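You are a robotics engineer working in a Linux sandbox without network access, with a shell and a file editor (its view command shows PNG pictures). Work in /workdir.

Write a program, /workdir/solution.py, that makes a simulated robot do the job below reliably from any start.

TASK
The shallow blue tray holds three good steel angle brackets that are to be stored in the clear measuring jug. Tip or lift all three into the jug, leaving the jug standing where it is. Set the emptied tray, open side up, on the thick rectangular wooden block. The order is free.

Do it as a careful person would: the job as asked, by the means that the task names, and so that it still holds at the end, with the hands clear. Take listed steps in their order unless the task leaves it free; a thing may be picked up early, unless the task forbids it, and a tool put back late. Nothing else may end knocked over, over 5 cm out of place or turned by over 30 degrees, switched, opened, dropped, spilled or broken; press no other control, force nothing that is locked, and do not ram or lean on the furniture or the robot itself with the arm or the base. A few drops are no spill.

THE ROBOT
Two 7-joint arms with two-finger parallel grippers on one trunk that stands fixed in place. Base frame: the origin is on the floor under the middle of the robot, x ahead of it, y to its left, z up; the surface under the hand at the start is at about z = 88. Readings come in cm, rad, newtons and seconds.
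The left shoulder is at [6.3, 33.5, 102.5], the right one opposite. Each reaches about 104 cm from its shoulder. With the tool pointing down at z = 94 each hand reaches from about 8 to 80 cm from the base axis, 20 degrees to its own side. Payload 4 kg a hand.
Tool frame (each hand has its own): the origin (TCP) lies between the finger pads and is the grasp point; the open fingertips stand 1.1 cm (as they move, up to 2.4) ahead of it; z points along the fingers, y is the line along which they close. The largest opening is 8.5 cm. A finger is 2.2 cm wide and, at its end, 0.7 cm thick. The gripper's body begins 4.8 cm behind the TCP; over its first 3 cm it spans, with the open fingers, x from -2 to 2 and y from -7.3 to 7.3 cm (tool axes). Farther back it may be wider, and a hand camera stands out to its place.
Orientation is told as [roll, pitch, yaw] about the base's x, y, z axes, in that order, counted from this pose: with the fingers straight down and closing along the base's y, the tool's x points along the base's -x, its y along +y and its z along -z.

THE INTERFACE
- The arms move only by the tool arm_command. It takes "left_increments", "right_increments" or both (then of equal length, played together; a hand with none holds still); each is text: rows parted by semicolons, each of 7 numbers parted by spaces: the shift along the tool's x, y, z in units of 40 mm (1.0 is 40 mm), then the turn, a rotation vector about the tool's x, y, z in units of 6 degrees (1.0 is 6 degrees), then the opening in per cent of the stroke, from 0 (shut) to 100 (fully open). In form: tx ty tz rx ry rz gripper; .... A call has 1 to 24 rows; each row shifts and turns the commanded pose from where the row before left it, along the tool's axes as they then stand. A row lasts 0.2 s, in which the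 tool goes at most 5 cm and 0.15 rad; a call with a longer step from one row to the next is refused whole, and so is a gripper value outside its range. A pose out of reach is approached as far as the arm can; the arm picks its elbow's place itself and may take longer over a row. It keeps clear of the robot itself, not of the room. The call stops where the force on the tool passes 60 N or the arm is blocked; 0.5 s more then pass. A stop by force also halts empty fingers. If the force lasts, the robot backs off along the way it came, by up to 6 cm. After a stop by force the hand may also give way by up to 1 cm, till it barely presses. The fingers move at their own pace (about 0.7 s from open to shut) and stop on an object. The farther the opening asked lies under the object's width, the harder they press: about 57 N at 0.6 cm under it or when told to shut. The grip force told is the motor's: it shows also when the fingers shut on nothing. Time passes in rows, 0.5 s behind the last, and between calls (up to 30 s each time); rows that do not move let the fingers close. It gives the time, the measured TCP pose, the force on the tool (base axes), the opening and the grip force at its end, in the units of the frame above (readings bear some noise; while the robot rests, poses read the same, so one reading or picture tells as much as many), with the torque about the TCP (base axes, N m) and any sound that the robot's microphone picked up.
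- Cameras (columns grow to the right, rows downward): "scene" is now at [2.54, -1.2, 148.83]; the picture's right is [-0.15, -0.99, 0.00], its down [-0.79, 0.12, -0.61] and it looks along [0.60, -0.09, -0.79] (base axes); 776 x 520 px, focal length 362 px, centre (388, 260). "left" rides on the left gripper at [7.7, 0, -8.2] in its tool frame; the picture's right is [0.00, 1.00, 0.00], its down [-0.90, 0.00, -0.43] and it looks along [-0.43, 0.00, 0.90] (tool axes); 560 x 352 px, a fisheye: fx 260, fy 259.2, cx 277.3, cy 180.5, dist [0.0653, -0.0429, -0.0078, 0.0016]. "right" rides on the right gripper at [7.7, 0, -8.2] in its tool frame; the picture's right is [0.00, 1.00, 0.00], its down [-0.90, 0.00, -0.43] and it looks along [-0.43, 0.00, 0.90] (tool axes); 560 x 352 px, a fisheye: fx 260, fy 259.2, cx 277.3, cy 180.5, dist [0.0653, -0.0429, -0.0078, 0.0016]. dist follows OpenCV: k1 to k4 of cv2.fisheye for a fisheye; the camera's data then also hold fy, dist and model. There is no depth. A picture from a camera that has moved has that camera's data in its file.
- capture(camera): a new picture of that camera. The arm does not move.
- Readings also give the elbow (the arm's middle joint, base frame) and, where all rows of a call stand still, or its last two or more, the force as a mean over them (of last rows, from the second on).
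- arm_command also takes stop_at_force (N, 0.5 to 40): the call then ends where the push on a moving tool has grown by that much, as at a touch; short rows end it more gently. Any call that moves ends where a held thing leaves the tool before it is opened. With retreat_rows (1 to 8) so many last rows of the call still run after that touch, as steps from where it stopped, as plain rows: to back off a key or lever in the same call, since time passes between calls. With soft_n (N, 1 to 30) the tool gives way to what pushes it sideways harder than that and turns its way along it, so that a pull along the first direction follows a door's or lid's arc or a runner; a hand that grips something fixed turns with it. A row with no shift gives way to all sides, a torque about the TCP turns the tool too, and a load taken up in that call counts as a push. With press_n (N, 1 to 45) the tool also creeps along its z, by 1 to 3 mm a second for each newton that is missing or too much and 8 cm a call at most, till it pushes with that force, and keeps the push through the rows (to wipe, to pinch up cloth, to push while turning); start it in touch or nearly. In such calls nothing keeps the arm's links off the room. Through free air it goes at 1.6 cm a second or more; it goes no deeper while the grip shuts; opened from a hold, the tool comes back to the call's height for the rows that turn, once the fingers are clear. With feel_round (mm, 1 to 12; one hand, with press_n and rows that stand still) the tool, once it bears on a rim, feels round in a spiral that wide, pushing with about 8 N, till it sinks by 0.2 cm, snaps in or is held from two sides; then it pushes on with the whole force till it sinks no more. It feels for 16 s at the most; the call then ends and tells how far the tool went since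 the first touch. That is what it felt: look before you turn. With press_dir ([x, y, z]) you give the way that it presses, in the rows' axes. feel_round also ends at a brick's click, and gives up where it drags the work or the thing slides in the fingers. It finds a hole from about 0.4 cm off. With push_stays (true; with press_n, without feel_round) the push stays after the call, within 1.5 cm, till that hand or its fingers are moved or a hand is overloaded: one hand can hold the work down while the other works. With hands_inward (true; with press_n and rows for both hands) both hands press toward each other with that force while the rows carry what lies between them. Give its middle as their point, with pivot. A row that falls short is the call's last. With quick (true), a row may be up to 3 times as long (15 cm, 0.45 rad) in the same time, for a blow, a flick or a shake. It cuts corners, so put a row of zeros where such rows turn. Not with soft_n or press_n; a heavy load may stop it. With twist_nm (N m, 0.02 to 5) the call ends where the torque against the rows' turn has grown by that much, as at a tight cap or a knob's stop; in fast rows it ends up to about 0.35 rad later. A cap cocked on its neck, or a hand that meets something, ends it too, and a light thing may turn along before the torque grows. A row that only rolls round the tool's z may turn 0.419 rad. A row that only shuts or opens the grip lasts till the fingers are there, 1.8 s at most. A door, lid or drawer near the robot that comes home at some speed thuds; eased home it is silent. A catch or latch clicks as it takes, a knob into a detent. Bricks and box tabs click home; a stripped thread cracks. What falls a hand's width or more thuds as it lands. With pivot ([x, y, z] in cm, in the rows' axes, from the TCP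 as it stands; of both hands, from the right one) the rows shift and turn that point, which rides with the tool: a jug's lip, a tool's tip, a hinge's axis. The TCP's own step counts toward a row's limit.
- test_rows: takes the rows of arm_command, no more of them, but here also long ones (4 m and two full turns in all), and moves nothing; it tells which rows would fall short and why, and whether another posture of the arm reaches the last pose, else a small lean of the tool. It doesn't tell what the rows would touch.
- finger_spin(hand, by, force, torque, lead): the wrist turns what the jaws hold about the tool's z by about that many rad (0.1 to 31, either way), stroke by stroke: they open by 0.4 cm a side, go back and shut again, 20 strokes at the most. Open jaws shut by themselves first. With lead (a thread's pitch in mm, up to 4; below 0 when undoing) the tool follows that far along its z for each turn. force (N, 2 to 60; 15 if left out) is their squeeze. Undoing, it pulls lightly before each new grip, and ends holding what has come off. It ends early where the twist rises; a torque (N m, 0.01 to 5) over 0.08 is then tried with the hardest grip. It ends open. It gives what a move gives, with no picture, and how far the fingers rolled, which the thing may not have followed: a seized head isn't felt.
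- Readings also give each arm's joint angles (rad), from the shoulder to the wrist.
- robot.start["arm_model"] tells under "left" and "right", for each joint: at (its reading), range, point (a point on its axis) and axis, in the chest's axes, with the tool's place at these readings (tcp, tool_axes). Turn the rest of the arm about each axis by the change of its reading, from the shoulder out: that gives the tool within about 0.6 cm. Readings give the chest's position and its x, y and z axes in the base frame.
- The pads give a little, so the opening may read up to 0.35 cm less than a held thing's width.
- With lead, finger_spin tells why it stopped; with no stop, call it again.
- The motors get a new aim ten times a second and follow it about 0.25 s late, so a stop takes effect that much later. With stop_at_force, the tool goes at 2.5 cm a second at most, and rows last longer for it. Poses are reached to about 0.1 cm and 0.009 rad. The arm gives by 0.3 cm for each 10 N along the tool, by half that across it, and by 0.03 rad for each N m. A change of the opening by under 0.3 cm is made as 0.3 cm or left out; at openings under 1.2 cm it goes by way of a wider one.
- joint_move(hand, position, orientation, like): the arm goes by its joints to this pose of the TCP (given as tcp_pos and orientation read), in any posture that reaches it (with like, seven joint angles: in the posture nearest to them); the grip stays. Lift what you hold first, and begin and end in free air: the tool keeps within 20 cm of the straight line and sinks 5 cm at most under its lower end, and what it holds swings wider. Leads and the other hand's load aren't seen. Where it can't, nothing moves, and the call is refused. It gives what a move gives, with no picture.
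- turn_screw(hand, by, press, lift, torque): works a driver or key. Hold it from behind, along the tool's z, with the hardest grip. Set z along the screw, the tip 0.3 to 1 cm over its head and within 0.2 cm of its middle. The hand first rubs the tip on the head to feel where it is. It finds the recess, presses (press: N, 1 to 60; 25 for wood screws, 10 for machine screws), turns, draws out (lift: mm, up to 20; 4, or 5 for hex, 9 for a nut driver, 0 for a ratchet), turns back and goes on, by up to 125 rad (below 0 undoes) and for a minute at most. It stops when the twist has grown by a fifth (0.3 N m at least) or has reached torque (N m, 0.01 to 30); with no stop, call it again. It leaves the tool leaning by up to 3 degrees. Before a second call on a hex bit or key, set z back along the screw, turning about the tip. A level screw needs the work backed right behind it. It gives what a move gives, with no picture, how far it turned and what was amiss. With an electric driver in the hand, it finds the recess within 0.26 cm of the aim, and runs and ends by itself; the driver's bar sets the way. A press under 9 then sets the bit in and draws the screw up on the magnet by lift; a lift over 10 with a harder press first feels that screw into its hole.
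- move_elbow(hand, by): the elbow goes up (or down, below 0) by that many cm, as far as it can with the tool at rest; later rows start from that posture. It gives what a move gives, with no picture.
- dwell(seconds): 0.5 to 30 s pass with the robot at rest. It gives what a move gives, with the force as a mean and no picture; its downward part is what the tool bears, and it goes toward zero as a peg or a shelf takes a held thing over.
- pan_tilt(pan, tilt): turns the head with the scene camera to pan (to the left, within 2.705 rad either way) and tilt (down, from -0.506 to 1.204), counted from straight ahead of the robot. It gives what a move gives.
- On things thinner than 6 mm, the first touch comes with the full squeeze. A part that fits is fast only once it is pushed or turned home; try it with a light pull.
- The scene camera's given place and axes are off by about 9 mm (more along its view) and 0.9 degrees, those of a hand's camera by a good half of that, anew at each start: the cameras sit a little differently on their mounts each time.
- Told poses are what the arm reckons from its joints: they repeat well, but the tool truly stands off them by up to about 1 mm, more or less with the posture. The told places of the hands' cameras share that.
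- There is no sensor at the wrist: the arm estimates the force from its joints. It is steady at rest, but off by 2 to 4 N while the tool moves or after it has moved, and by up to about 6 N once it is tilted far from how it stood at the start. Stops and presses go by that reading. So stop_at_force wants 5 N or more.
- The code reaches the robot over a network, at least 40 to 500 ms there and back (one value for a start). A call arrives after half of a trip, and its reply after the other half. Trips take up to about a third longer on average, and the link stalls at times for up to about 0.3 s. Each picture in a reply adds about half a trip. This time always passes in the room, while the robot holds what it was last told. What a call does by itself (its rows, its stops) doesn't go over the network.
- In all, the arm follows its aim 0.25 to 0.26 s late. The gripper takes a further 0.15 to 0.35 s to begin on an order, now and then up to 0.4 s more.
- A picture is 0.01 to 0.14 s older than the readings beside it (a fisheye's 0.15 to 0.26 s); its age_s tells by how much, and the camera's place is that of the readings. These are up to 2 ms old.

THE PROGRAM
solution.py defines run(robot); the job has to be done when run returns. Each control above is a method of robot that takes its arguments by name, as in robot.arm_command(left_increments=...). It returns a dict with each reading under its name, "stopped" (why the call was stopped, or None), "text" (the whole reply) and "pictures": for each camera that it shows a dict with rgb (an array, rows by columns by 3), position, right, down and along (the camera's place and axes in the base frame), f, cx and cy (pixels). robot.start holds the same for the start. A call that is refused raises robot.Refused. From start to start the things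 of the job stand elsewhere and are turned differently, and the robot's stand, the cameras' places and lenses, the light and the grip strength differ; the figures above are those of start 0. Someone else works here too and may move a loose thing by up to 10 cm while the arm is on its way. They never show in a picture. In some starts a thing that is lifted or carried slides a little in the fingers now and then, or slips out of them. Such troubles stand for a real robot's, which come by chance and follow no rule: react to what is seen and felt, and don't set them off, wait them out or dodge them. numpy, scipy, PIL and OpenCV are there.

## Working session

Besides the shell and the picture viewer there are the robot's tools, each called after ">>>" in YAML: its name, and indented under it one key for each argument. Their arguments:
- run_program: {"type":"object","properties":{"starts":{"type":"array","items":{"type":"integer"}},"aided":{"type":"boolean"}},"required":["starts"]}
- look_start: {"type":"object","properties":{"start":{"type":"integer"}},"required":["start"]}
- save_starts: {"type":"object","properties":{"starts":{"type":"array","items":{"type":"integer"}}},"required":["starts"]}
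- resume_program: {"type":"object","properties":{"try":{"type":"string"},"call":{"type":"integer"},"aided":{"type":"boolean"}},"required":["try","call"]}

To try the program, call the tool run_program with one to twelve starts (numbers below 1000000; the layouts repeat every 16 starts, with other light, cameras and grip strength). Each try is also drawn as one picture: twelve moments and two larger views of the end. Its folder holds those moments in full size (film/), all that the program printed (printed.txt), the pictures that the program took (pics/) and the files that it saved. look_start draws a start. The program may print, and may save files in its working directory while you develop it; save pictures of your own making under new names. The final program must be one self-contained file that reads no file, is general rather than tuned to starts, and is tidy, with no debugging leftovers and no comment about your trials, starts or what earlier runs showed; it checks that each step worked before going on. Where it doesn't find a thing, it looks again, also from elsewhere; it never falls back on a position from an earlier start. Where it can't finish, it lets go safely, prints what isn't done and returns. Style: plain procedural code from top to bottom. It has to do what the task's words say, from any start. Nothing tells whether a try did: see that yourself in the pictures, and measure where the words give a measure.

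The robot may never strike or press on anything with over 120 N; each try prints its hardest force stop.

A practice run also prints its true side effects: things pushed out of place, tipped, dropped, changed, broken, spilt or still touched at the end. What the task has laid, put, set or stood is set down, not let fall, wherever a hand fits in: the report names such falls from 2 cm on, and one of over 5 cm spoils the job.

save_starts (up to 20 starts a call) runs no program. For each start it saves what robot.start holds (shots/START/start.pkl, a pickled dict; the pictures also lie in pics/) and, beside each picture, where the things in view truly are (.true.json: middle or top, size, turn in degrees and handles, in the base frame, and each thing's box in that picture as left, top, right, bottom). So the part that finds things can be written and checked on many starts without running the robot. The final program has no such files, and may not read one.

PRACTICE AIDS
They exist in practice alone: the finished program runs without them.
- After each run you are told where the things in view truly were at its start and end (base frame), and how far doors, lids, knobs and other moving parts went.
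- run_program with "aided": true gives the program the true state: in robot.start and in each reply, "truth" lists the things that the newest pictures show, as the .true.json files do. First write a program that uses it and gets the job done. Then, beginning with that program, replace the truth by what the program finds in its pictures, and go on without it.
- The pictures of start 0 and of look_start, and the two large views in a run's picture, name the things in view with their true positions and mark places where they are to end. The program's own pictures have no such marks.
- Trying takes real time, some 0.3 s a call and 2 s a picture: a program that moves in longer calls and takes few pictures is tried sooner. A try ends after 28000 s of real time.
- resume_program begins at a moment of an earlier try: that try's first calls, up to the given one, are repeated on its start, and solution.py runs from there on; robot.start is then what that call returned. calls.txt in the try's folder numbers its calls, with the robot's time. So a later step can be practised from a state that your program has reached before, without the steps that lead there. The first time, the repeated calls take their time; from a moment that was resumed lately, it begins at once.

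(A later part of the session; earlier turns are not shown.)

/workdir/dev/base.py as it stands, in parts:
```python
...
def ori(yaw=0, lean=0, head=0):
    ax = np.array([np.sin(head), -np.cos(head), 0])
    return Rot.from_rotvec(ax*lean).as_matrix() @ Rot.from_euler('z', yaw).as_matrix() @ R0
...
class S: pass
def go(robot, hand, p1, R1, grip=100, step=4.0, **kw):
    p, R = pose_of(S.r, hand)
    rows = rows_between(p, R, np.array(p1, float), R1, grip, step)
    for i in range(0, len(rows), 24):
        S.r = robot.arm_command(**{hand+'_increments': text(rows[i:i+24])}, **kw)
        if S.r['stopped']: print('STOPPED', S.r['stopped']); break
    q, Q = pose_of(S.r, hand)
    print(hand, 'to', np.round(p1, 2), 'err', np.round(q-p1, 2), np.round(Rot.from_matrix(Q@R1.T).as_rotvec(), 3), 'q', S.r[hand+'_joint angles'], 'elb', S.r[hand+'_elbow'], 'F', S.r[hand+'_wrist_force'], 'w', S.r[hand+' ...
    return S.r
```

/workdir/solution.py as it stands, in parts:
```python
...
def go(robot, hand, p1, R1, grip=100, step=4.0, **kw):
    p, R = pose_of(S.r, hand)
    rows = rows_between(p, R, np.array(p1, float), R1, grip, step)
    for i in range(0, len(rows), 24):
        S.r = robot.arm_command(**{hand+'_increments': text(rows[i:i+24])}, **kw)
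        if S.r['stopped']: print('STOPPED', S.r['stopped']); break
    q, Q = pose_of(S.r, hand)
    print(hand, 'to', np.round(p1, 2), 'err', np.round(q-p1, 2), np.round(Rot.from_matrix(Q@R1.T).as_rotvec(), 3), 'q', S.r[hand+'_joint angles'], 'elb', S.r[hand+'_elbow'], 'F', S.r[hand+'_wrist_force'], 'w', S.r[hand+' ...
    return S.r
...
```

View /workdir/runs/002_start2/film.png

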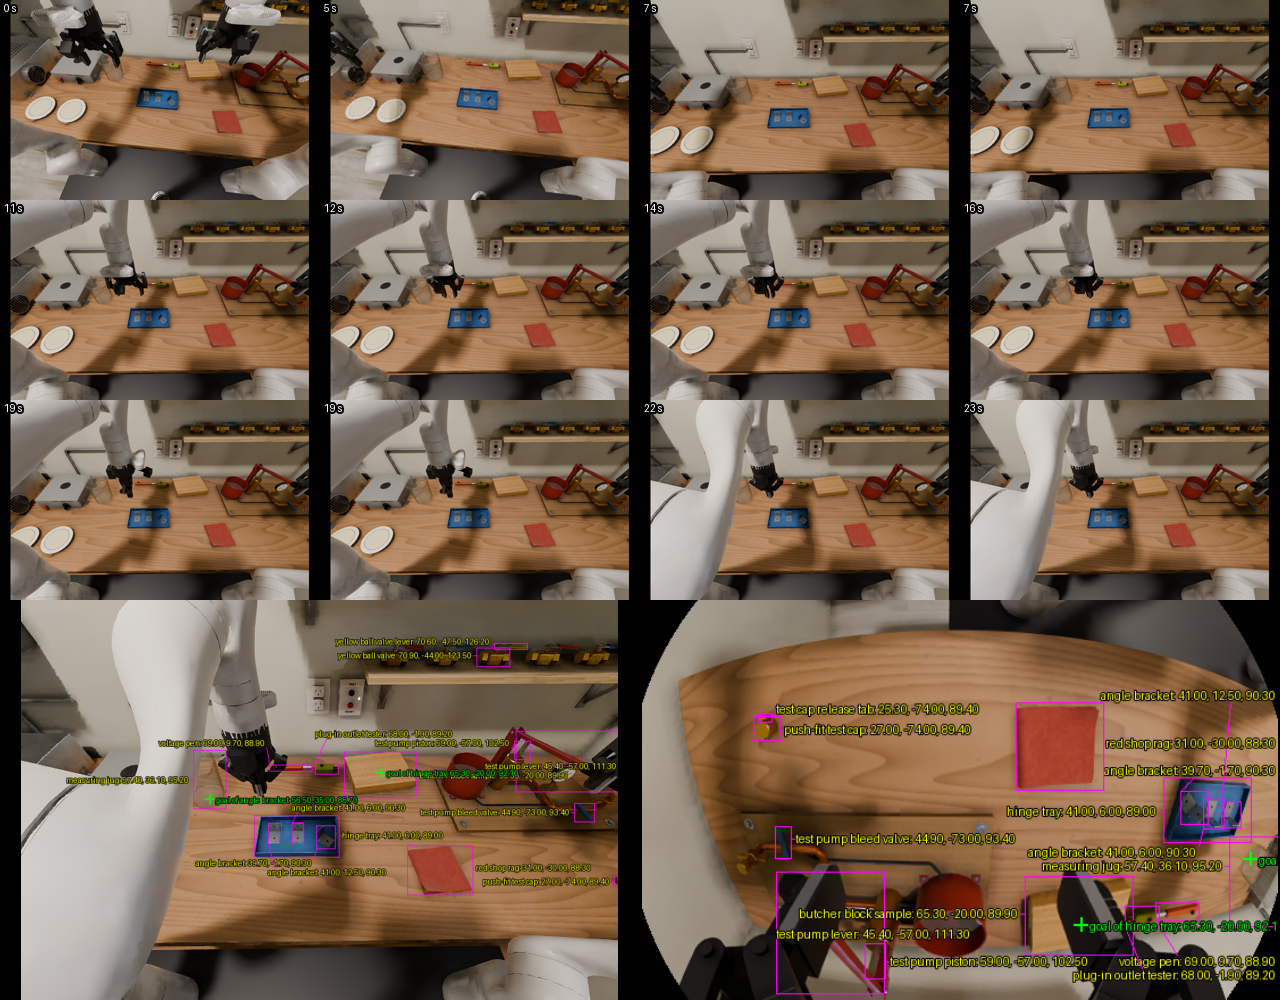

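```bash
cd /workdir; cat > dev/geo.py <<'EOF'
import numpy as np, cv2, json
def load(path):
    c = json.load(open(path+'.json'))
    for k in ('position','right','down','along','dist'):
        if k in c: c[k] = np.array(c[k], float)
    c['rgb'] = cv2.imread(path+'.png')[:,:,::-1].copy()
    return c
def project(cam, P):
    D = np.asarray(P, float) - cam['position']
    x, y, z = D @ cam['right'], D @ cam['down'], D @ cam['along']
    if cam.get('model') == 'fisheye':
        r = np.hypot(x, y) + 1e-9
        t = np.arctan2(r, z); k = cam['dist']; t2 = t*t
        s = t*(1+t2*(k[0]+t2*(k[1]+t2*(k[2]+t2*k[3]))))/r
        s = np.where(t < 1.25, s, 1e3)
    else:
        s = 1/np.maximum(z, 1e-3)
    return np.stack([cam['cx']+cam['f']*x*s, cam['cy']+cam.get('fy', cam['f'])*y*s], -1)
def rays(cam, uv):
    uv = np.asarray(uv, float)
    x = (uv[...,0]-cam['cx'])/cam['f']; y = (uv[...,1]-cam['cy'])/cam.get('fy', cam['f'])
    z = np.ones_like(x)
    if cam.get('model') == 'fisheye':
        d = np.hypot(x, y)+1e-9; t = d.copy(); k = cam['dist']
        for _ in range(8):
            t2 = t*t
            t = np.minimum(d/(1+t2*(k[0]+t2*(k[1]+t2*(k[2]+t2*k[3])))), 1.3)
        x, y, z = x/d*np.sin(t), y/d*np.sin(t), np.cos(t)
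    D = x[...,None]*cam['right']+y[...,None]*cam['down']+z[...,None]*cam['along']
    return D/np.linalg.norm(D, axis=-1, keepdims=True)
def on_plane(cam, uv, z, axis=2):
    D = rays(cam, uv)
    return cam['position']+D*((z-cam['position'][axis])/D[...,axis])[...,None]
def warp(cam, O, A, B, na, nb):
    P = np.array(O,float)+np.arange(na)[:,None,None]*np.array(A,float)+np.arange(nb)[None,:,None]*np.array(B,float)
    uv = project(cam, P).astype(np.float32)
    return cv2.remap(cam['rgb'], uv[...,0], uv[...,1], cv2.INTER_CUBIC)
EOF
cd dev; python3 -c "
from geo import *
ims=[]
for n in ('011','014','020','023'):
    c=load(f'../runs/002_start2/pics/{n}_scene')
    im=warp(c,[38,24,140],[0,0,-1/16],[0,-1/16,0],32*16,24*16)
    for k in range(0,32,2): cv2.line(im,(0,k*16),(10,k*16),(255,255,0),1); cv2.putText(im,str(28-k),(12,k*16+4),0,0.35,(255,255,0))
    for k in range(0,24,2): cv2.line(im,(k*16,502),(k*16,512),(255,255,0),1)
    im=(255*(im/255)**0.6).astype(np.uint8)
    ims.append(im)
a=np.hstack(ims)
b=np.hstack([load(f'../runs/002_start2/pics/{n}_left')['rgb'] for n in ('012','015','021')])[:,:a.shape[1]]
cv2.imwrite('../view/z.png',np.vstack([a,b])[:,:,::-1])
c=load('../runs/002_start2/pics/005_scene')
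cv2.imwrite('../view/z2.png',cv2.resize(c['rgb'][:400,100:],None,fx=2,fy=2,interpolation=cv2.INTER_CUBIC)[:,:,::-1])
"
```

```text
(no output)
```

View /workdir/view/z.png

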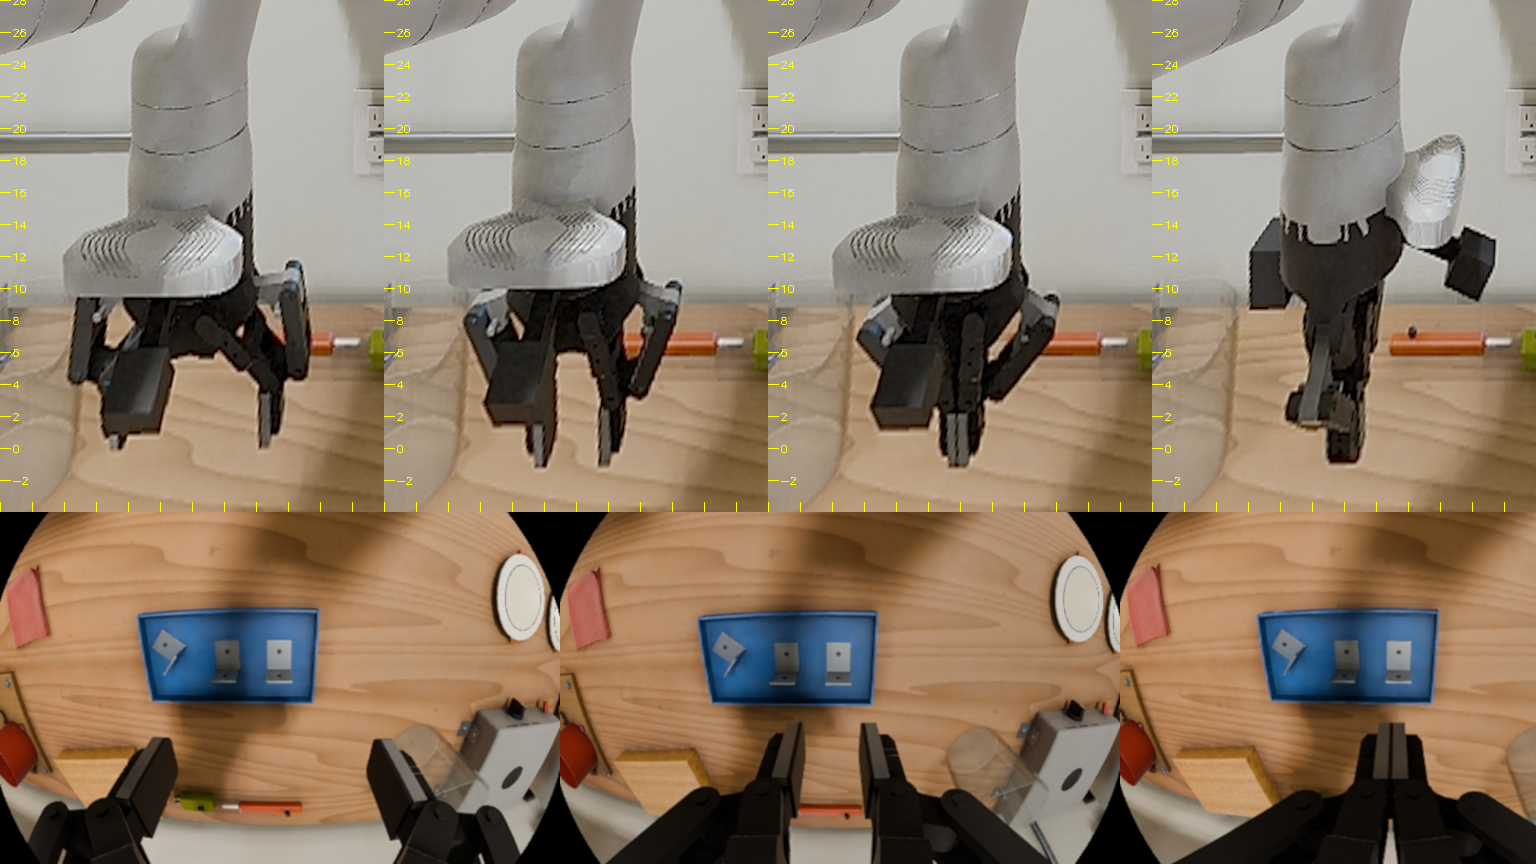

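View /workdir/view/z2.png

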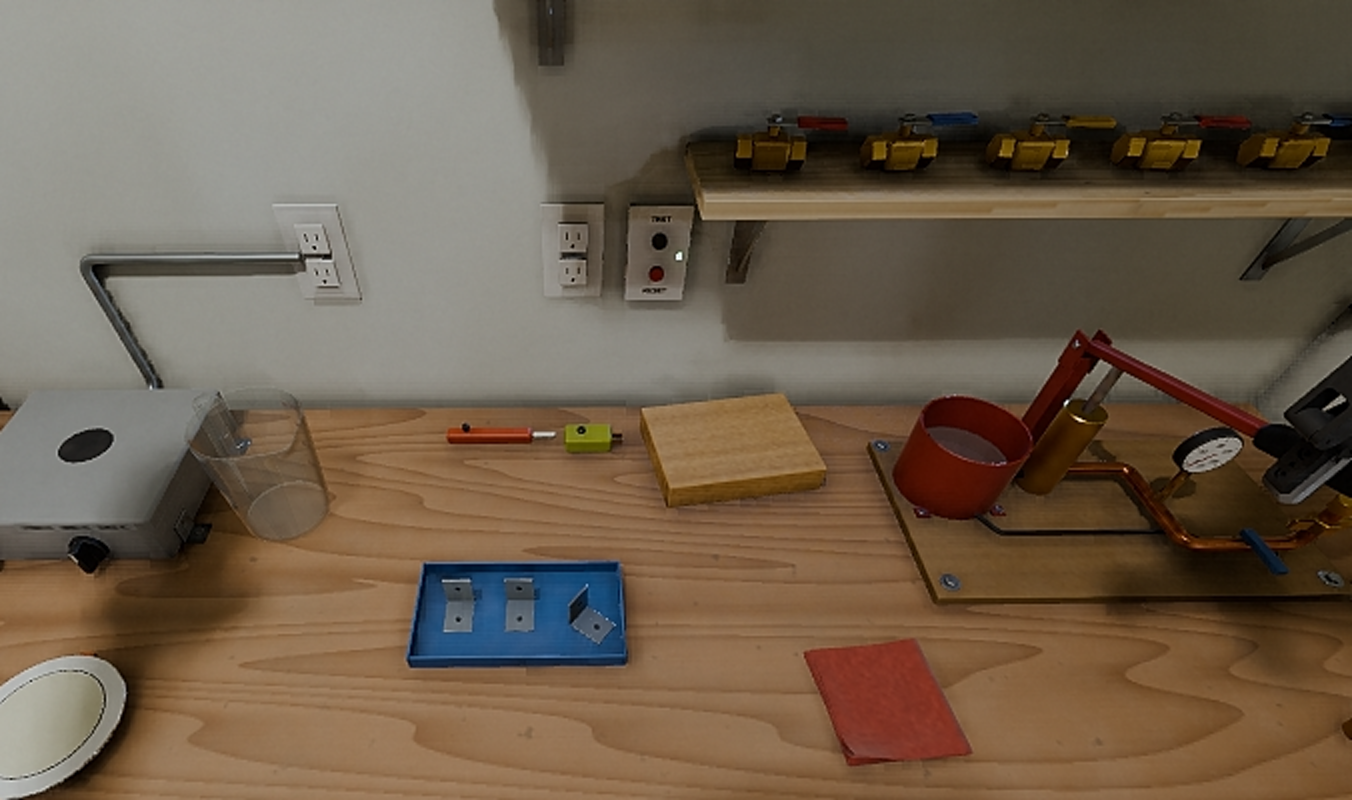

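```bash
cd /workdir/dev; python3 -c "
from geo import *
c=load('../runs/002_start2/pics/005_scene')
T=np.array([41,6,0])
print('tray corners',on_plane(c,[[100+423/2,563/2],[100+623/2,562/2],[100+627/2,657/2],[100+408/2,659/2]],90).round(1))
print('low shelf front top',on_plane(c,[[451.5,102.5],[770,101.5]],122)-T, 'back',on_plane(c,[[444,72]],122)-T)
print('wall',on_plane(c,[[350,204]],88)-T)
print('cup rim',on_plane(c,[[100+923/2,432/2],[100+975/2,468/2]],99)-T)
c=load('../shots/15/pics/000_scene'); T=np.array([46,1,0])
print('upper shelf',on_plane(c,[[1148-776,590-520],[1270-776,592-520]],145)-T)
c=load('../shots/3/pics/000_scene'); T=np.array([51,-9,0])
print('upper shelf',on_plane(c,[[1193-776,545-520],[1400-776,545-520]],145)-T)
"
cd ..; cat dev/base.py > solution.py; cat >> solution.py <<'EOF'
DATA = []
def snap(robot, cam, tag):
    r = robot.capture(camera=cam)
    for t in r['truth']:
        S.truth_new = r['truth']
    DATA.append(dict(tag=tag, name=cam, cam=r['pictures'][cam], truth=r['truth'], r={k: v for k, v in S.r.items() if k not in ('pictures', 'truth', 'text')}))
    return r['truth']
def named(truth, n):
    return [t for t in truth if t['name'] == n]
def grip(robot, hand, g):
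    S.r = robot.arm_command(**{hand+'_increments': '0 0 0 0 0 0 %f' % g})
    print('grip', g, S.r[hand+'_width'], S.r[hand+'_grasp_force'], S.r[hand+'_wrist_force'], S.r['stopped'], extra(S.r))
def extra(r):
    return [l for l in r['text'].split('\n') if not l.startswith(('left_', 'right_', 'chest', 'head', 'clock', 'left joints', 'right joints'))]
def look_pose(target, yaw, height, lean=0.0, head=0.0, off=0.12):
    R = ori(yaw, lean, head)
    d = R @ np.array([-np.sin(0.443-off), 0, np.cos(0.443-off)])
    c = np.array(target, float) + d*height/d[2]
    return c - R @ np.array([7.7, 0, -8.2]), R
def wrap(a, lo, span):
    return (a-lo) % span + lo
def run(robot):
    try: job(robot)
    finally: pickle.dump(DATA, open('data.pkl', 'wb'))
def job(robot):
    S.r = robot.start
    for c in ('left', 'right', 'scene'):
        DATA.append(dict(tag='start', name=c, cam=robot.start['pictures'][c], truth=robot.start['truth'], r={k: v for k, v in S.r.items() if k not in ('pictures', 'truth', 'text')}))
    go(robot, 'right', [28, -47, 125], ori(-0.5))
    go(robot, 'left', [28, 47, 125], ori(0.5))
    robot.pan_tilt(pan=0.0, tilt=0.85)
    T = snap(robot, 'scene', 'scene0')
    tray = named(T, 'hinge tray')[0]; jug = named(T, 'measuring jug')[0]
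    def axis(j): return np.array(j['centre'][:2]) - 1.5*np.array([np.cos(np.radians(j['yaw'])), np.sin(np.radians(j['yaw']))])
    def leanfor(J):
        d = J - [6.3, 33.5]
        return float(np.clip((np.linalg.norm(d)-56)/31, 0, 0.6)), np.arctan2(d[1], d[0])
    J = axis(jug); lean, head = leanfor(J)
    go(robot, 'left', *look_pose([*J, 102.5], head+0.2, 22, lean, head))
    snap(robot, 'left', 'jug0')
    for yaw in (0, 1.57):
        go(robot, 'left', *look_pose([*tray['centre'][:2], 89], yaw, 29))
        T = snap(robot, 'left', 'tray%d' % (yaw > 0))
    for k in range(3):
        bs = [b for b in named(T, 'angle bracket') if np.linalg.norm(b['centre'][:2]-J) > 6]
        if not bs: break
        b = bs[0]
        a = np.radians(b['yaw']); n = np.array([np.cos(a), np.sin(a)])
        P = b['centre'][:2] - 1.87*n
        yaw = wrap(a-np.pi/2, -0.2, np.pi)
        go(robot, 'left', [*P, 112], ori(yaw), 25)
        T = snap(robot, 'left', 'high%d' % k)
        go(robot, 'left', [*P, 99], ori(yaw), 25)
        T = snap(robot, 'left', 'pre%d' % k)
        print([(b['centre'], b['yaw']) for b in named(T, 'angle bracket')])
        go(robot, 'left', [*P, 93.1], ori(yaw), 25, step=1.5)
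        grip(robot, 'left', 0)
        go(robot, 'left', [*P, 112], ori(yaw), 0)
        T = snap(robot, 'left', 'held%d' % k)
        R = ori(head, lean, head)
        go(robot, 'left', [*(J-7*np.sin(lean)*np.array([np.cos(head), np.sin(head)])), 112], R, 0)
        T = snap(robot, 'left', 'over%d' % k)
        if named(T, 'measuring jug'): J = axis(named(T, 'measuring jug')[0])
        go(robot, 'left', [*J, 109], R, 0)
        go(robot, 'left', [*J, [106, 102.5, 99.5][k]], R, 0, step=1.5)
        grip(robot, 'left', 15)
        go(robot, 'left', [*J, 110], R, 15)
        go(robot, 'left', *look_pose([*J, 102.5], head, 20, lean, head, 0.2), 100)
        snap(robot, 'left', 'in%d' % k)
        go(robot, 'left', *look_pose([*tray['centre'][:2], 89], 0, 31))
        T = snap(robot, 'left', 'trayafter%d' % k)
    go(robot, 'left', [28, 47, 125], ori(0.5))
    T = snap(robot, 'scene', 'scene1')
    tray = named(T, 'hinge tray')[0]; blk = named(T, 'butcher block sample')[0]
    B = np.array(blk['centre'][:2])
    go(robot, 'right', *look_pose([*B, 92], 0, 25, 0.3, 0.0, 0.1))
    snap(robot, 'right', 'block')
    go(robot, 'right', *look_pose([*tray['centre'][:2], 89], -1.0, 27))
    T = snap(robot, 'right', 'trayr')
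    tray = named(T, 'hinge tray')[0]
    a = wrap(np.radians(tray['yaw'])-np.pi/2, -np.pi/2, np.pi)
    n = np.array([np.cos(a), np.sin(a)])
    P = tray['centre'][:2] - 5.88*n
    yaw = a-np.pi/2
    go(robot, 'right', [*P, 100], ori(yaw), 35)
    snap(robot, 'right', 'pretray')
    go(robot, 'right', [*P, 91.1], ori(yaw), 35, step=1.5)
    grip(robot, 'right', 0)
    go(robot, 'right', [*P, 97], ori(yaw), 0)
    print(named(snap(robot, 'right', 'heldtray'), 'hinge tray'))
    a = wrap(np.radians(blk['yaw'])-np.pi/2, -np.pi/2, np.pi)
    n = np.array([np.cos(a), np.sin(a)])
    P = B - 5.88*n; yaw = a-np.pi/2
    go(robot, 'right', [*P, 97], ori(yaw), 0)
    print(named(snap(robot, 'right', 'overblock'), 'hinge tray'))
    snap(robot, 'scene', 'overblock')
    go(robot, 'right', [*P, 94], ori(yaw), 0, step=0.3, stop_at_force=6)
    grip(robot, 'right', 25)
    go(robot, 'right', [*P, 101], ori(yaw), 25)
    snap(robot, 'right', 'placed')
    go(robot, 'right', [40, -25, 115], ori(-0.5), 100)
    go(robot, 'right', [28, -47, 125], ori(-0.5))
    snap(robot, 'scene', 'scene2')
EOF
sed -i "s/list(S.r\['pictures'\]))/extra(S.r))/" solution.py
```

```text
tray corners [[48.6 17.4 90. ]
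 [48.8 -5.2 90. ]
 [36.7 -5.1 90. ]
 [36.4 17.  90. ]]
low shelf front top [[ 25.63377563 -17.87817107 122.        ]
 [ 26.16375436 -78.4093149  122.        ]] back [[ 40.90160516 -18.1397386  122.        ]]
wall [[37.37352428  5.16040508 88.        ]]
cup rim [[ 19.66063671 -45.68159059  99.        ]
 [ 13.77223494 -49.31134468  99.        ]]
upper shelf [[ 11.34829961   3.44119577 145.        ]
 [  9.80006962 -14.01529816 145.        ]]
upper shelf [[ 11.73208409   5.17834679 145.        ]
 [ 12.11412903 -27.7532681  145.        ]]
```

>>> run_program:
  starts: [8]
  aided: true

```text
start 8: the program ran to its end; ended at 143 s after 89 calls; force stops 0; side effects: none; picture: runs/003_start8/film.png
truly, at the start (base frame, cm): angle bracket middle [53.0, -9.5, 90.3], turned 134.0 degrees; measuring jug middle [68.3, 20.1, 95.2], turned 12.0 degrees; angle bracket middle [51.0, -4.0, 90.3], turned 180.0 degrees; angle bracket middle [47.5, 4.6, 90.3], turned -91.0 degrees; hinge tray middle [51.0, -4.0, 89.0], turned -90.0 degrees; butcher block sample middle [59.6, -30.8, 89.9], turned -85.0 degrees; red shop rag middle [41.0, -40.0, 88.3], its own corners [[46.5, -33.4, 88.1], [45.9, -33.3, 88.3], [45.9, -33.7, 88.4], [46.4, -34.0, 88.6]], 27% lying open; spare wafer downlight middle [39.0, 40.0, 88.8], turned 180.0 degrees; drain pipe coupling middle [67.3, -20.6, 147.5], turned -103.0 degrees; drain pipe coupling middle [67.3, -13.9, 147.5], turned -112.0 degrees; drain pipe coupling middle [67.2, -6.9, 147.5], turned -102.0 degrees
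truly, at the end (base frame, cm): angle bracket middle [79.3, 11.1, 89.5], turned 176.0 degrees; measuring jug middle [68.3, 20.1, 95.2], turned 12.0 degrees; angle bracket middle [51.0, -3.3, 90.3], turned 178.0 degrees; angle bracket middle [49.0, 4.4, 90.3], turned -95.0 degrees; hinge tray middle [48.9, -3.9, 89.0], turned -91.0 degrees; butcher block sample middle [59.6, -30.8, 89.9], turned -85.0 degrees; test pump lever middle [55.4, -67.0, 111.3], turned to -0.0 degrees (shut 0.0, open 32.0); spare wafer downlight middle [39.0, 40.0, 88.8], turned 180.0 degrees; spare wafer downlight middle [39.0, 57.0, 88.8], turned 180.0 degrees; red shop rag middle [41.0, -40.0, 88.3], its own corners [[46.5, -33.4, 88.1], [45.9, -33.3, 88.3], [45.9, -33.7, 88.4], [46.4, -34.0, 88.6]], 27% lying open
truly, parts that move: test pump lever turns from 0 (shut) to 32 (open) degrees: -0 at the start, -0 to -0 on the way, -0 at the end; light colour dial turns from 0 (shut) to 120 (open) degrees: 0 at the start, 0 to 0 on the way, 0 at the end; downlight test switch turns from 0 (shut) to 48 (open) degrees: -0 at the start, -0 to -0 on the way, -0 at the end; outlet tester trip button slides from 0 (shut) to 4 (open) mm: -0 at the start, -0 to -0 on the way, -0 at the end; ground fault reset button slides from 0 (shut) to 4 (open) mm: -0 at the start, -0 to -0 on the way, -0 at the end; ground fault test button slides from 0 (shut) to 4 (open) mm: -0 at the start, -0 to -0 on the way, -0 at the end; voltage pen switch turns from 0 (shut) to 48 (open) degrees: -0 at the start, -0 to -0 on the way, -0 at the end; red ball valve lever turns from 90 (shut) to 0 (open) degrees: 0 at the start, 0 to 0 on the way, 0 at the end
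7.8 ] err [-0.15  0.05 -0.05] [0.    0.    0.002] q [0.379, 0.593, -0.463, 0.993, 0.253, 1.604, 1.381] elb [27.9, -24.89, 137.49] F [0.0, -1.2, 0.3] w 8.51 t 102.3 []
right to [ 45.12  -4.   100.  ] err [0.15 0.08 0.04] [-0.     0.004  0.002] q [0.415, 0.492, -0.351, 1.391, 0.168, 1.29, 0.798] elb [24.28, -25.6, 139.69] F [0.7, -0.6, -0.3] w 2.91 t 105.3 []
right to [45.12 -4.   91.1 ] err [ 0.    0.02 -0.08] [ 0.    -0.003  0.002] q [0.426, 0.574, -0.332, 1.567, 0.211, 1.031, 0.756] elb [26.89, -24.09, 137.9] F [0.2, -0.9, 1.2] w 2.91 t 107.7 []
grip 0 0.29 42.7 [0.4, -1.2, 1.3] None []
STOPPED stopped in row 2 (right hand): the held thing left the tool; the commanded pose is now the measured one
right to [45.12 -4.   97.  ] err [-0.01 -0.01  0.  ] [0.002 0.002 0.002] q [0.412, 0.513, -0.351, 1.461, 0.178, 1.199, 0.785] elb [25.01, -25.3, 139.31] F [0.3, 0.2, 0.5] w 0.0 t 110.8 ['stopped in row 2 (right hand): the held thing left the tool; the commanded pose is now the measured one']
[{'name': 'hinge tray', 'centre': [48.9, -3.9, 89.0], 'size': [22.0, 12.0, 2.0], 'yaw': -91.0, 'tilt': 0, 'foot_top_z': [88.0, 90.0]}]
STOPPED stopped in row 1 (right hand): the held thing left the tool; the commanded pose is now the measured one
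right to [ 53.74 -31.31  97.  ] err [-7.720e+00  2.463e+01 -2.000e-02] [ 0.002  0.002 -0.076] q [0.351, 0.496, -0.353, 1.491, 0.175, 1.187, 0.852] elb [24.81, -26.7, 139.6] F [0.1, -0.3, 0.3] w 0.0 t 112.3 ['stopped in row 1 (right hand): the held thing left the tool; the commanded pose is now the measured one']
[{'name': 'hinge tray', 'centre': [48.9, -3.9, 89.0], 'size': [22.0, 12.0, 2.0], 'yaw': -91.0, 'tilt': 0, 'foot_top_z': [88.0, 90.0]}]
right to [ 53.74 -31.31  94.  ] err [-0.01 -0.16  0.32] [0.003 0.004 0.002] q [-0.18, 0.518, -0.321, 1.541, 0.171, 1.114, 1.484] elb [26.2, -37.29, 139.1] F [-1.0, 0.1, 0.3] w 0.0 t 133.7 []
grip 25 2.08 0.0 [-1.0, 0.2, 0.4] None []
right to [ 53.74 -31.31 101.  ] err [-0.03  0.08  0.01] [ 0.003 -0.002  0.002] q [-0.183, 0.454, -0.335, 1.415, 0.147, 1.295, 1.499] elb [23.89, -36.92, 140.41] F [0.8, -0.3, -0.1] w 2.08 t 136.6 []
right to [ 40 -25 115] err [ 0.07 -0.01 -0.08] [-0.004  0.002 -0.006] q [-0.265, 0.119, -0.571, 1.422, 0.066, 1.621, 2.337] elb [10.3, -34.81, 144.28] F [0.3, -1.7, 0.2] w 8.51 t 139.4 []
right to [ 28 -47 125] err [ 0.    0.06 -0.01] [ 0.001 -0.003  0.004] q [0.389, -0.148, 0.766, 1.293, 0.11, 1.951, 3.06] elb [0.89, -35.9, 144.19] F [0.0, -0.5, 0.7] w 8.51 t 142.9 []
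```

```bash
cd /workdir; sed -e 's/ q \[.*elb \[[^]]*\]//' runs/003_start8/printed.txt | cut -c1-220 | head -70; ls runs/003_start8
```

```text
right to [ 28 -47 125] err [-0.05  0.02  0.01] [ 0.006  0.001 -0.004] F [0.9, 0.9, 0.8] w 8.51 t 2.5 []
left to [ 28  47 125] err [ 0.04 -0.01 -0.03] [-0.008 -0.001 -0.004] F [-1.3, 0.7, 1.3] w 8.51 t 5.2 []
left to [ 63.52  20.47 117.92] err [ 0.1   0.15 -0.24] [0.006 0.005 0.001] F [-0.9, 0.2, 0.8] w 8.51 t 10.2 []
left to [ 48.99  -4.   109.8 ] err [ 0.18  0.06 -0.01] [0.002 0.    0.   ] F [-0.2, 1.4, 0.4] w 8.51 t 13.8 []
left to [ 51.    -6.01 109.8 ] err [-0.11 -0.04  0.01] [ 0.002 -0.004  0.004] F [-0.5, 1.0, 0.8] w 8.51 t 18.3 []
left to [ 54.3  -10.85 112.  ] err [-1.9   2.64 -1.3 ] [-0.006 -0.004  0.45 ] F [-0.4, 1.9, 0.7] w 2.08 t 20.9 ['left hand out of reach, approached as far as the arm can: row 4 (row 4: joint 6 at its end (1 is at the sho
left to [ 54.3  -10.85  99.  ] err [-0.02  0.01  0.12] [ 0.004  0.001 -0.005] F [0.8, 1.6, 1.2] w 2.08 t 22.9 []
[([53.0, -9.5, 90.3], 134.0), ([51.0, -4.0, 90.3], 180.0), ([47.5, 4.6, 90.3], -91.0)]
left to [ 54.3  -10.85  93.1 ] err [-0.09  0.01 -0.04] [-0.005  0.002 -0.004] F [0.3, 0.7, 1.4] w 2.08 t 25.1 []
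grip 0 0.24 41.7 [0.2, 0.7, 1.5] None []
left to [ 54.3  -10.85 112.  ] err [-0.08  0.06 -6.21] [-0.004 -0.001  0.004] F [-0.2, 0.9, -0.3] w 0.24 t 30.3 ['left hand out of reach, approached as far as the arm can: row 4 (row 4: joint 4, 6 at its end (1 is at the
STOPPED stopped in row 8 (left hand): the held thing left the tool; the commanded pose is now the measured one
left to [ 65.51  20.09 112.  ] err [-2.15 -5.93 -1.19] [-0.013  0.039  0.194] F [-0.8, 0.3, 1.0] w 0.0 t 33.4 ['heard: thud', 'stopped in row 8 (left hand): the held thing left the tool; the commanded pose is now the mea
left to [ 66.83  19.79 109.  ] err [ 0.02 -0.03 -0.02] [ 0.001 -0.001 -0.002] F [-0.6, -0.1, 0.7] w 0.0 t 35.5 []
left to [ 66.83  19.79 106.  ] err [-0.01  0.03  0.05] [ 0.    -0.003 -0.001] F [-0.1, -0.7, 1.0] w 0.0 t 36.7 []
grip 15 1.28 0.1 [0.1, -0.6, 0.7] None []
left to [ 66.83  19.79 110.  ] err [ 0.03  0.   -0.09] [ 0.001  0.006 -0.001] F [-0.6, 1.2, 0.0] w 1.28 t 39.8 []
left to [ 66.6   19.84 115.95] err [ 0.07  0.03 -0.  ] [0.    0.001 0.001] F [-0.5, 1.9, 0.6] w 8.51 t 41.5 []
left to [ 48.32  -4.   111.8 ] err [ 0.04 -0.02 -0.07] [ 0.002 -0.005  0.005] F [0.1, 1.7, 0.8] w 8.51 t 44.3 []
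left to [ 81.17  10.97 112.  ] err [-23.07 -10.47  -0.2 ] [-0.002 -0.007 -1.051] F [-0.5, 1.0, 1.2] w 2.16 t 46.8 ['left hand out of reach, approached as far as the arm can: row 4 (row 4: joint 6 at its end (1 is at the 
left to [81.17 10.97 99.  ] err [-21.8   -9.76  11.88] [-0.003 -0.009 -0.988] F [-0.7, 1.7, 0.7] w 2.16 t 48.3 ['left hand out of reach, approached as far as the arm can: row 1 (row 1: joint 6 at its end (1 is at the sho
[([79.3, 11.1, 89.5], 176.0), ([51.0, -4.0, 90.3], 180.0), ([47.5, 4.6, 90.3], -91.0)]
left to [81.17 10.97 93.1 ] err [-20.3   -9.17  16.61] [-0.    -0.011 -0.923] F [-1.1, 1.0, 1.0] w 2.16 t 49.9 ['left hand out of reach, approached as far as the arm can: row 2 (row 2: joint 6 at its end (1 is at the sho
grip 0 0.0 38.7 [-0.5, 0.6, 1.6] None []
left to [ 81.17  10.97 112.  ] err [-20.2   -9.05  -2.37] [ 0.001 -0.01  -0.915] F [-0.8, 0.6, 1.6] w 0.0 t 52.5 ['left hand out of reach, approached as far as the arm can: row 1 (row 1: joint 6 at its end (1 is at the s
left to [ 65.51  20.09 112.  ] err [-0.03 -0.01  0.01] [-0.003 -0.001 -0.005] F [1.0, 1.0, 1.0] w 0.0 t 55.4 []
left to [ 66.83  19.79 109.  ] err [ 0.05 -0.01 -0.04] [-0.003 -0.001  0.006] F [-1.3, 0.1, 1.2] w 0.0 t 56.8 []
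left to [ 66.83  19.79 102.5 ] err [-0.05  0.05 -0.04] [ 0.007  0.    -0.003] F [-0.2, 0.5, 1.2] w 0.0 t 58.6 []
grip 15 1.28 0.0 [-0.2, 0.5, 1.2] None []
left to [ 66.83  19.79 110.  ] err [-0.    0.06 -0.03] [-0.003  0.    -0.003] F [-1.1, 0.5, -0.3] w 1.28 t 61.2 []
left to [ 66.6   19.84 115.95] err [-0.   -0.    0.04] [ 0.002 -0.002  0.005] F [-0.8, 0.0, 1.8] w 8.51 t 62.9 []
left to [ 48.32  -4.   111.8 ] err [-0.06  0.01  0.03] [0.003 0.001 0.002] F [-0.3, 1.4, 1.3] w 8.51 t 65.7 []
left to [ 81.17  10.97 112.  ] err [-23.2  -10.47  -0.25] [-0.    -0.004 -1.06 ] F [-0.5, 1.8, 1.1] w 2.08 t 68.2 ['left hand out of reach, approached as far as the arm can: row 4 (row 4: joint 6 at its end (1 is at the 
left to [81.17 10.97 99.  ] err [-21.8   -9.82  11.79] [ 0.    -0.008 -0.99 ] F [-0.4, 0.1, 0.4] w 2.08 t 69.7 ['left hand out of reach, approached as far as the arm can: row 1 (row 1: joint 6 at its end (1 is at the sho
[([79.3, 11.1, 89.5], 176.0), ([51.0, -4.0, 90.3], 180.0), ([47.5, 4.6, 90.3], -91.0)]
left to [81.17 10.97 93.1 ] err [-20.31  -9.09  16.41] [ 0.001 -0.009 -0.92 ] F [-1.2, 0.5, 1.7] w 2.08 t 71.5 ['left hand out of reach, approached as far as the arm can: row 2 (row 2: joint 6 at its end (1 is at the sho
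grip 0 0.0 38.7 [-1.1, 0.6, 1.7] None []
left to [ 81.17  10.97 112.  ] err [-20.23  -9.09  -2.45] [ 0.001 -0.009 -0.921] F [-1.3, 0.4, 1.6] w 0.0 t 73.8 ['left hand out of reach, approached as far as the arm can: row 1 (row 1: joint 6 at its end (1 is at the s
left to [ 65.51  20.09 112.  ] err [-0.11  0.13 -0.1 ] [-0.007  0.     0.001] F [-1.0, -0.2, 1.6] w 0.0 t 76.9 []
left to [ 66.83  19.79 109.  ] err [0.02 0.02 0.05] [ 0.001 -0.003  0.003] F [-0.4, 0.5, 0.7] w 0.0 t 78.5 []
left to [66.83 19.79 99.5 ] err [-0.08 -0.05 -0.06] [0.001 0.006 0.003] F [-1.1, 0.7, 1.3] w 0.0 t 80.7 []
grip 15 1.28 0.0 [-1.1, 0.6, 1.1] None []
left to [ 66.83  19.79 110.  ] err [-0.    0.01  0.  ] [0.002 0.001 0.003] F [0.3, -0.1, 0.9] w 1.28 t 83.4 []
left to [ 66.6   19.84 115.95] err [-0.04  0.01  0.02] [-0.001 -0.003 -0.007] F [0.2, 0.8, 0.3] w 8.51 t 85.2 []
left to [ 48.32  -4.   111.8 ] err [ 0.05 -0.02 -0.01] [ 0.    -0.005  0.007] F [0.1, 0.7, 1.2] w 8.51 t 88.0 []
left to [ 28  47 125] err [ 0.32  0.16 -0.09] [-0.004  0.003 -0.004] F [-0.5, 1.0, 0.7] w 8.51 t 93.0 []
right to [ 50.65 -30.8  111.44] err [-0.03 -0.08  0.07] [ 0.     0.    -0.002] F [-0.6, -0.2, -0.7] w 8.51 t 99.5 []
right to [ 50.28  -2.87 107.8 ] err [-0.15  0.05 -0.05] [0.    0.    0.002] F [0.0, -1.2, 0.3] w 8.51 t 102.3 []
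right to [ 45.12  -4.   100.  ] err [0.15 0.08 0.04] [-0.     0.004  0.002] F [0.7, -0.6, -0.3] w 2.91 t 105.3 []
right to [45.12 -4.   91.1 ] err [ 0.    0.02 -0.08] [ 0.    -0.003  0.002] F [0.2, -0.9, 1.2] w 2.91 t 107.7 []
grip 0 0.29 42.7 [0.4, -1.2, 1.3] None []
STOPPED stopped in row 2 (right hand): the held thing left the tool; the commanded pose is now the measured one
right to [45.12 -4.   97.  ] err [-0.01 -0.01  0.  ] [0.002 0.002 0.002] F [0.3, 0.2, 0.5] w 0.0 t 110.8 ['stopped in row 2 (right hand): the held thing left the tool; the commanded pose is now the measured one']
[{'name': 'hinge tray', 'centre': [48.9, -3.9, 89.0], 'size': [22.0, 12.0, 2.0], 'yaw': -91.0, 'tilt': 0, 'foot_top_z': [88.0, 90.0]}]
STOPPED stopped in row 1 (right hand): the held thing left the tool; the commanded pose is now the measured one
right to [ 53.74 -31.31  97.  ] err [-7.720e+00  2.463e+01 -2.000e-02] [ 0.002  0.002 -0.076] F [0.1, -0.3, 0.3] w 0.0 t 112.3 ['stopped in row 1 (right hand): the held thing left the tool; the commanded pose is now the 
[{'name': 'hinge tray', 'centre': [48.9, -3.9, 89.0], 'size': [22.0, 12.0, 2.0], 'yaw': -91.0, 'tilt': 0, 'foot_top_z': [88.0, 90.0]}]
right to [ 53.74 -31.31  94.  ] err [-0.01 -0.16  0.32] [0.003 0.004 0.002] F [-1.0, 0.1, 0.3] w 0.0 t 133.7 []
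grip 25 2.08 0.0 [-1.0, 0.2, 0.4] None []
right to [ 53.74 -31.31 101.  ] err [-0.03  0.08  0.01] [ 0.003 -0.002  0.002] F [0.8, -0.3, -0.1] w 2.08 t 136.6 []
right to [ 40 -25 115] err [ 0.07 -0.01 -0.08] [-0.004  0.002 -0.006] F [0.3, -1.7, 0.2] w 8.51 t 139.4 []
right to [ 28 -47 125] err [ 0.    0.06 -0.01] [ 0.001 -0.003  0.004] F [0.0, -0.5, 0.7] w 8.51 t 142.9 []
calls.txt
data.pkl
film
film.png
pics
printed.txt
solution.py
```

```bash
cd /workdir; cat > dev/sheet.py <<'EOF'
import sys, pickle, numpy as np, cv2
def sheet(ims, cols, out, scale=1):
    H=max(i.shape[0] for i in ims); W=max(i.shape[1] for i in ims)
    ims=[np.pad(i,((0,H-i.shape[0]),(0,W-i.shape[1]),(0,0))) for i in ims]
    while len(ims)%cols: ims.append(np.zeros_like(ims[0]))
    a=np.vstack([np.hstack(ims[i:i+cols]) for i in range(0,len(ims),cols)])
    if scale!=1: a=cv2.resize(a,None,fx=scale,fy=scale,interpolation=cv2.INTER_AREA if scale<1 else cv2.INTER_CUBIC)
    cv2.imwrite(out,a[:,:,::-1])
def label(im,t):
    im=np.ascontiguousarray(im).copy(); cv2.putText(im,str(t),(4,16),0,0.55,(255,255,0),2); return im
if __name__=='__main__':
    D=pickle.load(open(sys.argv[1]+'/data.pkl','rb'))
    tags=sys.argv[2].split(',')
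    sheet([label(d['cam']['rgb'],d['tag']) for t in tags for d in D if d['tag']==t and d['name']!='scene'],3,'/workdir/view/z.png')
EOF
python3 dev/sheet.py runs/003_start8 jug0,tray0,pre0,held0,over0,in0,pre1,pretray,block
```

```text
(no output)
```

View /workdir/view/z.png

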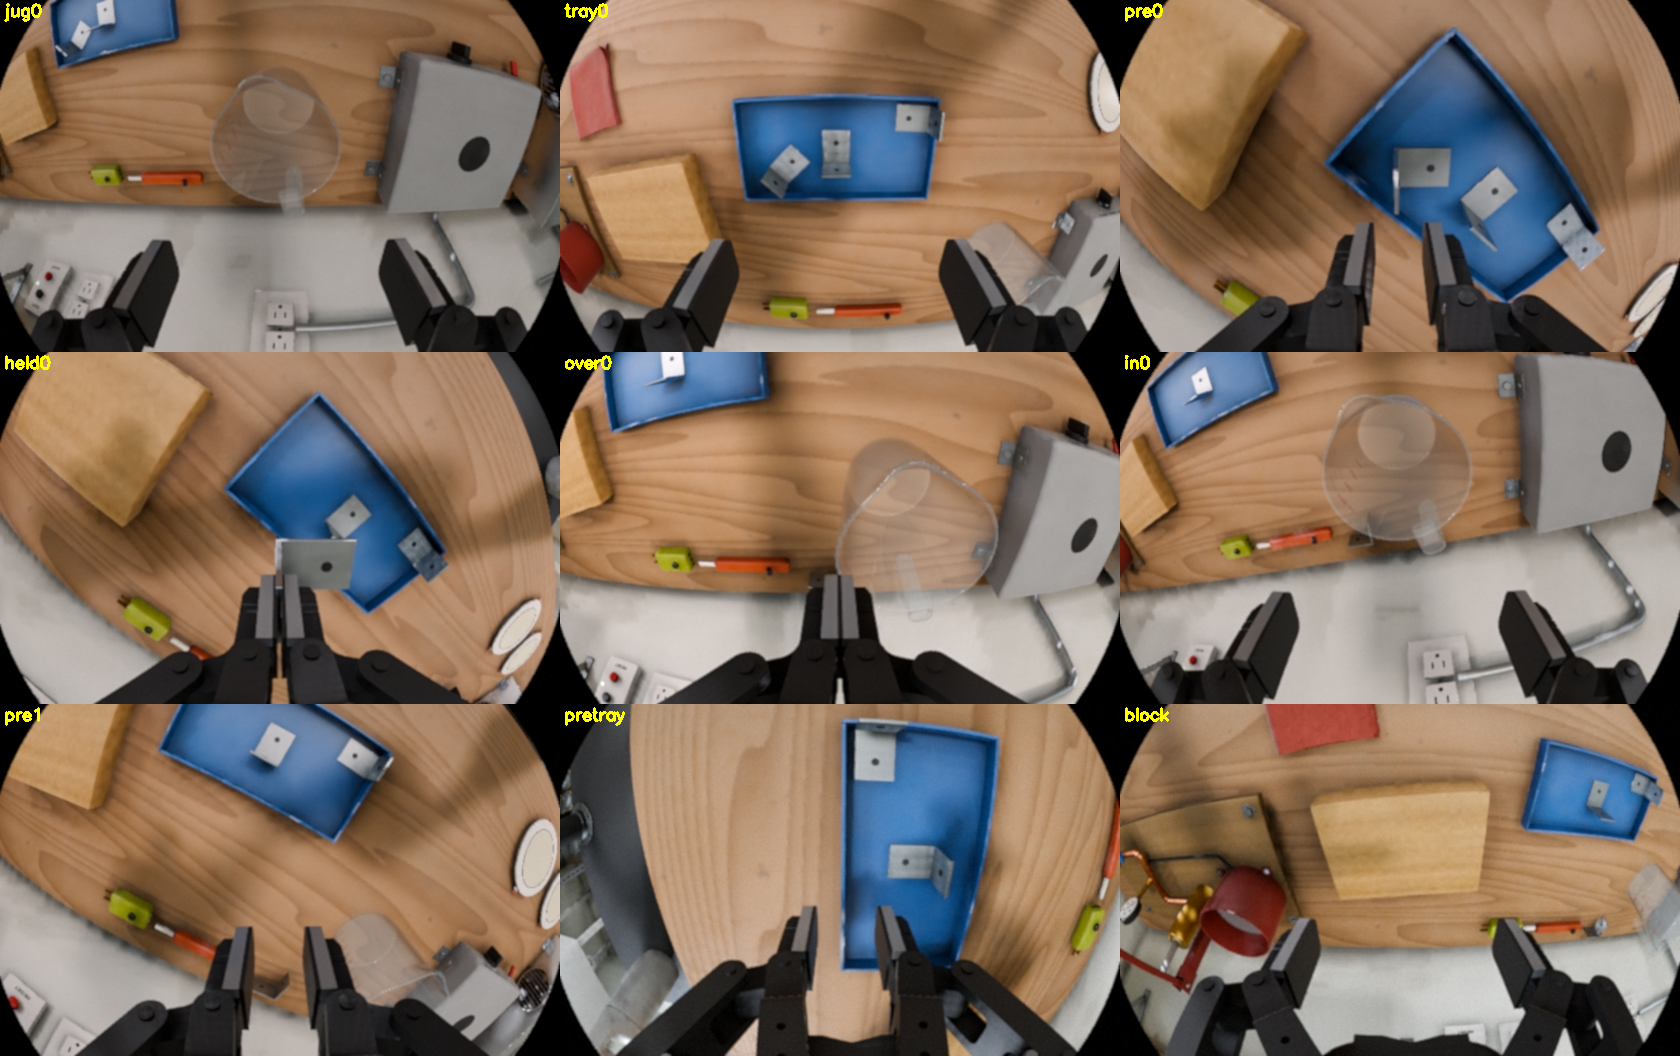

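```bash
cd /workdir; python3 - <<'EOF'
s=open('solution.py').read()
i=s.index('def job(robot):')
open('dev/base2.py','w').write(s[:i])
EOF
sed -i "s/'q', S.r\[hand+'_joint angles'\], 'elb', S.r\[hand+'_elbow'\], //" dev/base2.py
cat dev/base2.py > solution.py; cat >> solution.py <<'EOF'
def job(robot):
    S.r = robot.start
    go(robot, 'left', [28, 47, 125], ori(0.5))
    T = snap(robot, 'scene', 'scene0')
    for k, (wall, z) in enumerate([('long', 91.1), ('long', 90.85), ('short', 90.9), ('long', 90.9)]):
        tray = named(T, 'hinge tray')[0]
        bs = [np.array(b['centre'][:2]) for b in named(T, 'angle bracket')]
        a = wrap(np.radians(tray['yaw'])-np.pi/2, -np.pi/2, np.pi)
        n = np.array([np.cos(a), np.sin(a)]); m = np.array([-n[1], n[0]])
        if wall == 'long':
            P = tray['centre'][:2] - 5.88*n; yaw = a-np.pi/2
        else:
            P = max([tray['centre'][:2] - 10.88*m + s*n for s in (-3, -2, 0, 2, 3)], key=lambda P: min(3.9, min(np.linalg.norm(P-b) for b in bs))-0.01*np.linalg.norm(P-tray['centre'][:2])); yaw = a
        print(wall, 'clear', min(np.linalg.norm(P-b) for b in bs))
        go(robot, 'right', [*P, 100], ori(yaw), 20)
        go(robot, 'right', [*P, z], ori(yaw), 20, step=1.5)
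        grip(robot, 'right', 0)
        for h in (1.5, 5):
            go(robot, 'right', [*P, z+h], ori(yaw), 0, step=0.7)
            print(named(snap(robot, 'right', 'held%d' % k), 'hinge tray'))
        go(robot, 'right', [P[0], P[1]-8, z+5], ori(yaw), 0, step=2)
        go(robot, 'right', [P[0], P[1], z+5], ori(yaw), 0, step=2)
        print(named(snap(robot, 'right', 'held%d' % k), 'hinge tray'))
        go(robot, 'right', [*P, z-0.5], ori(yaw), 0, step=0.4, stop_at_force=6)
        grip(robot, 'right', 20)
        go(robot, 'right', [*P, 100], ori(yaw), 20)
        T = snap(robot, 'right', 'after%d' % k)
EOF
```

```text
(no output)
```

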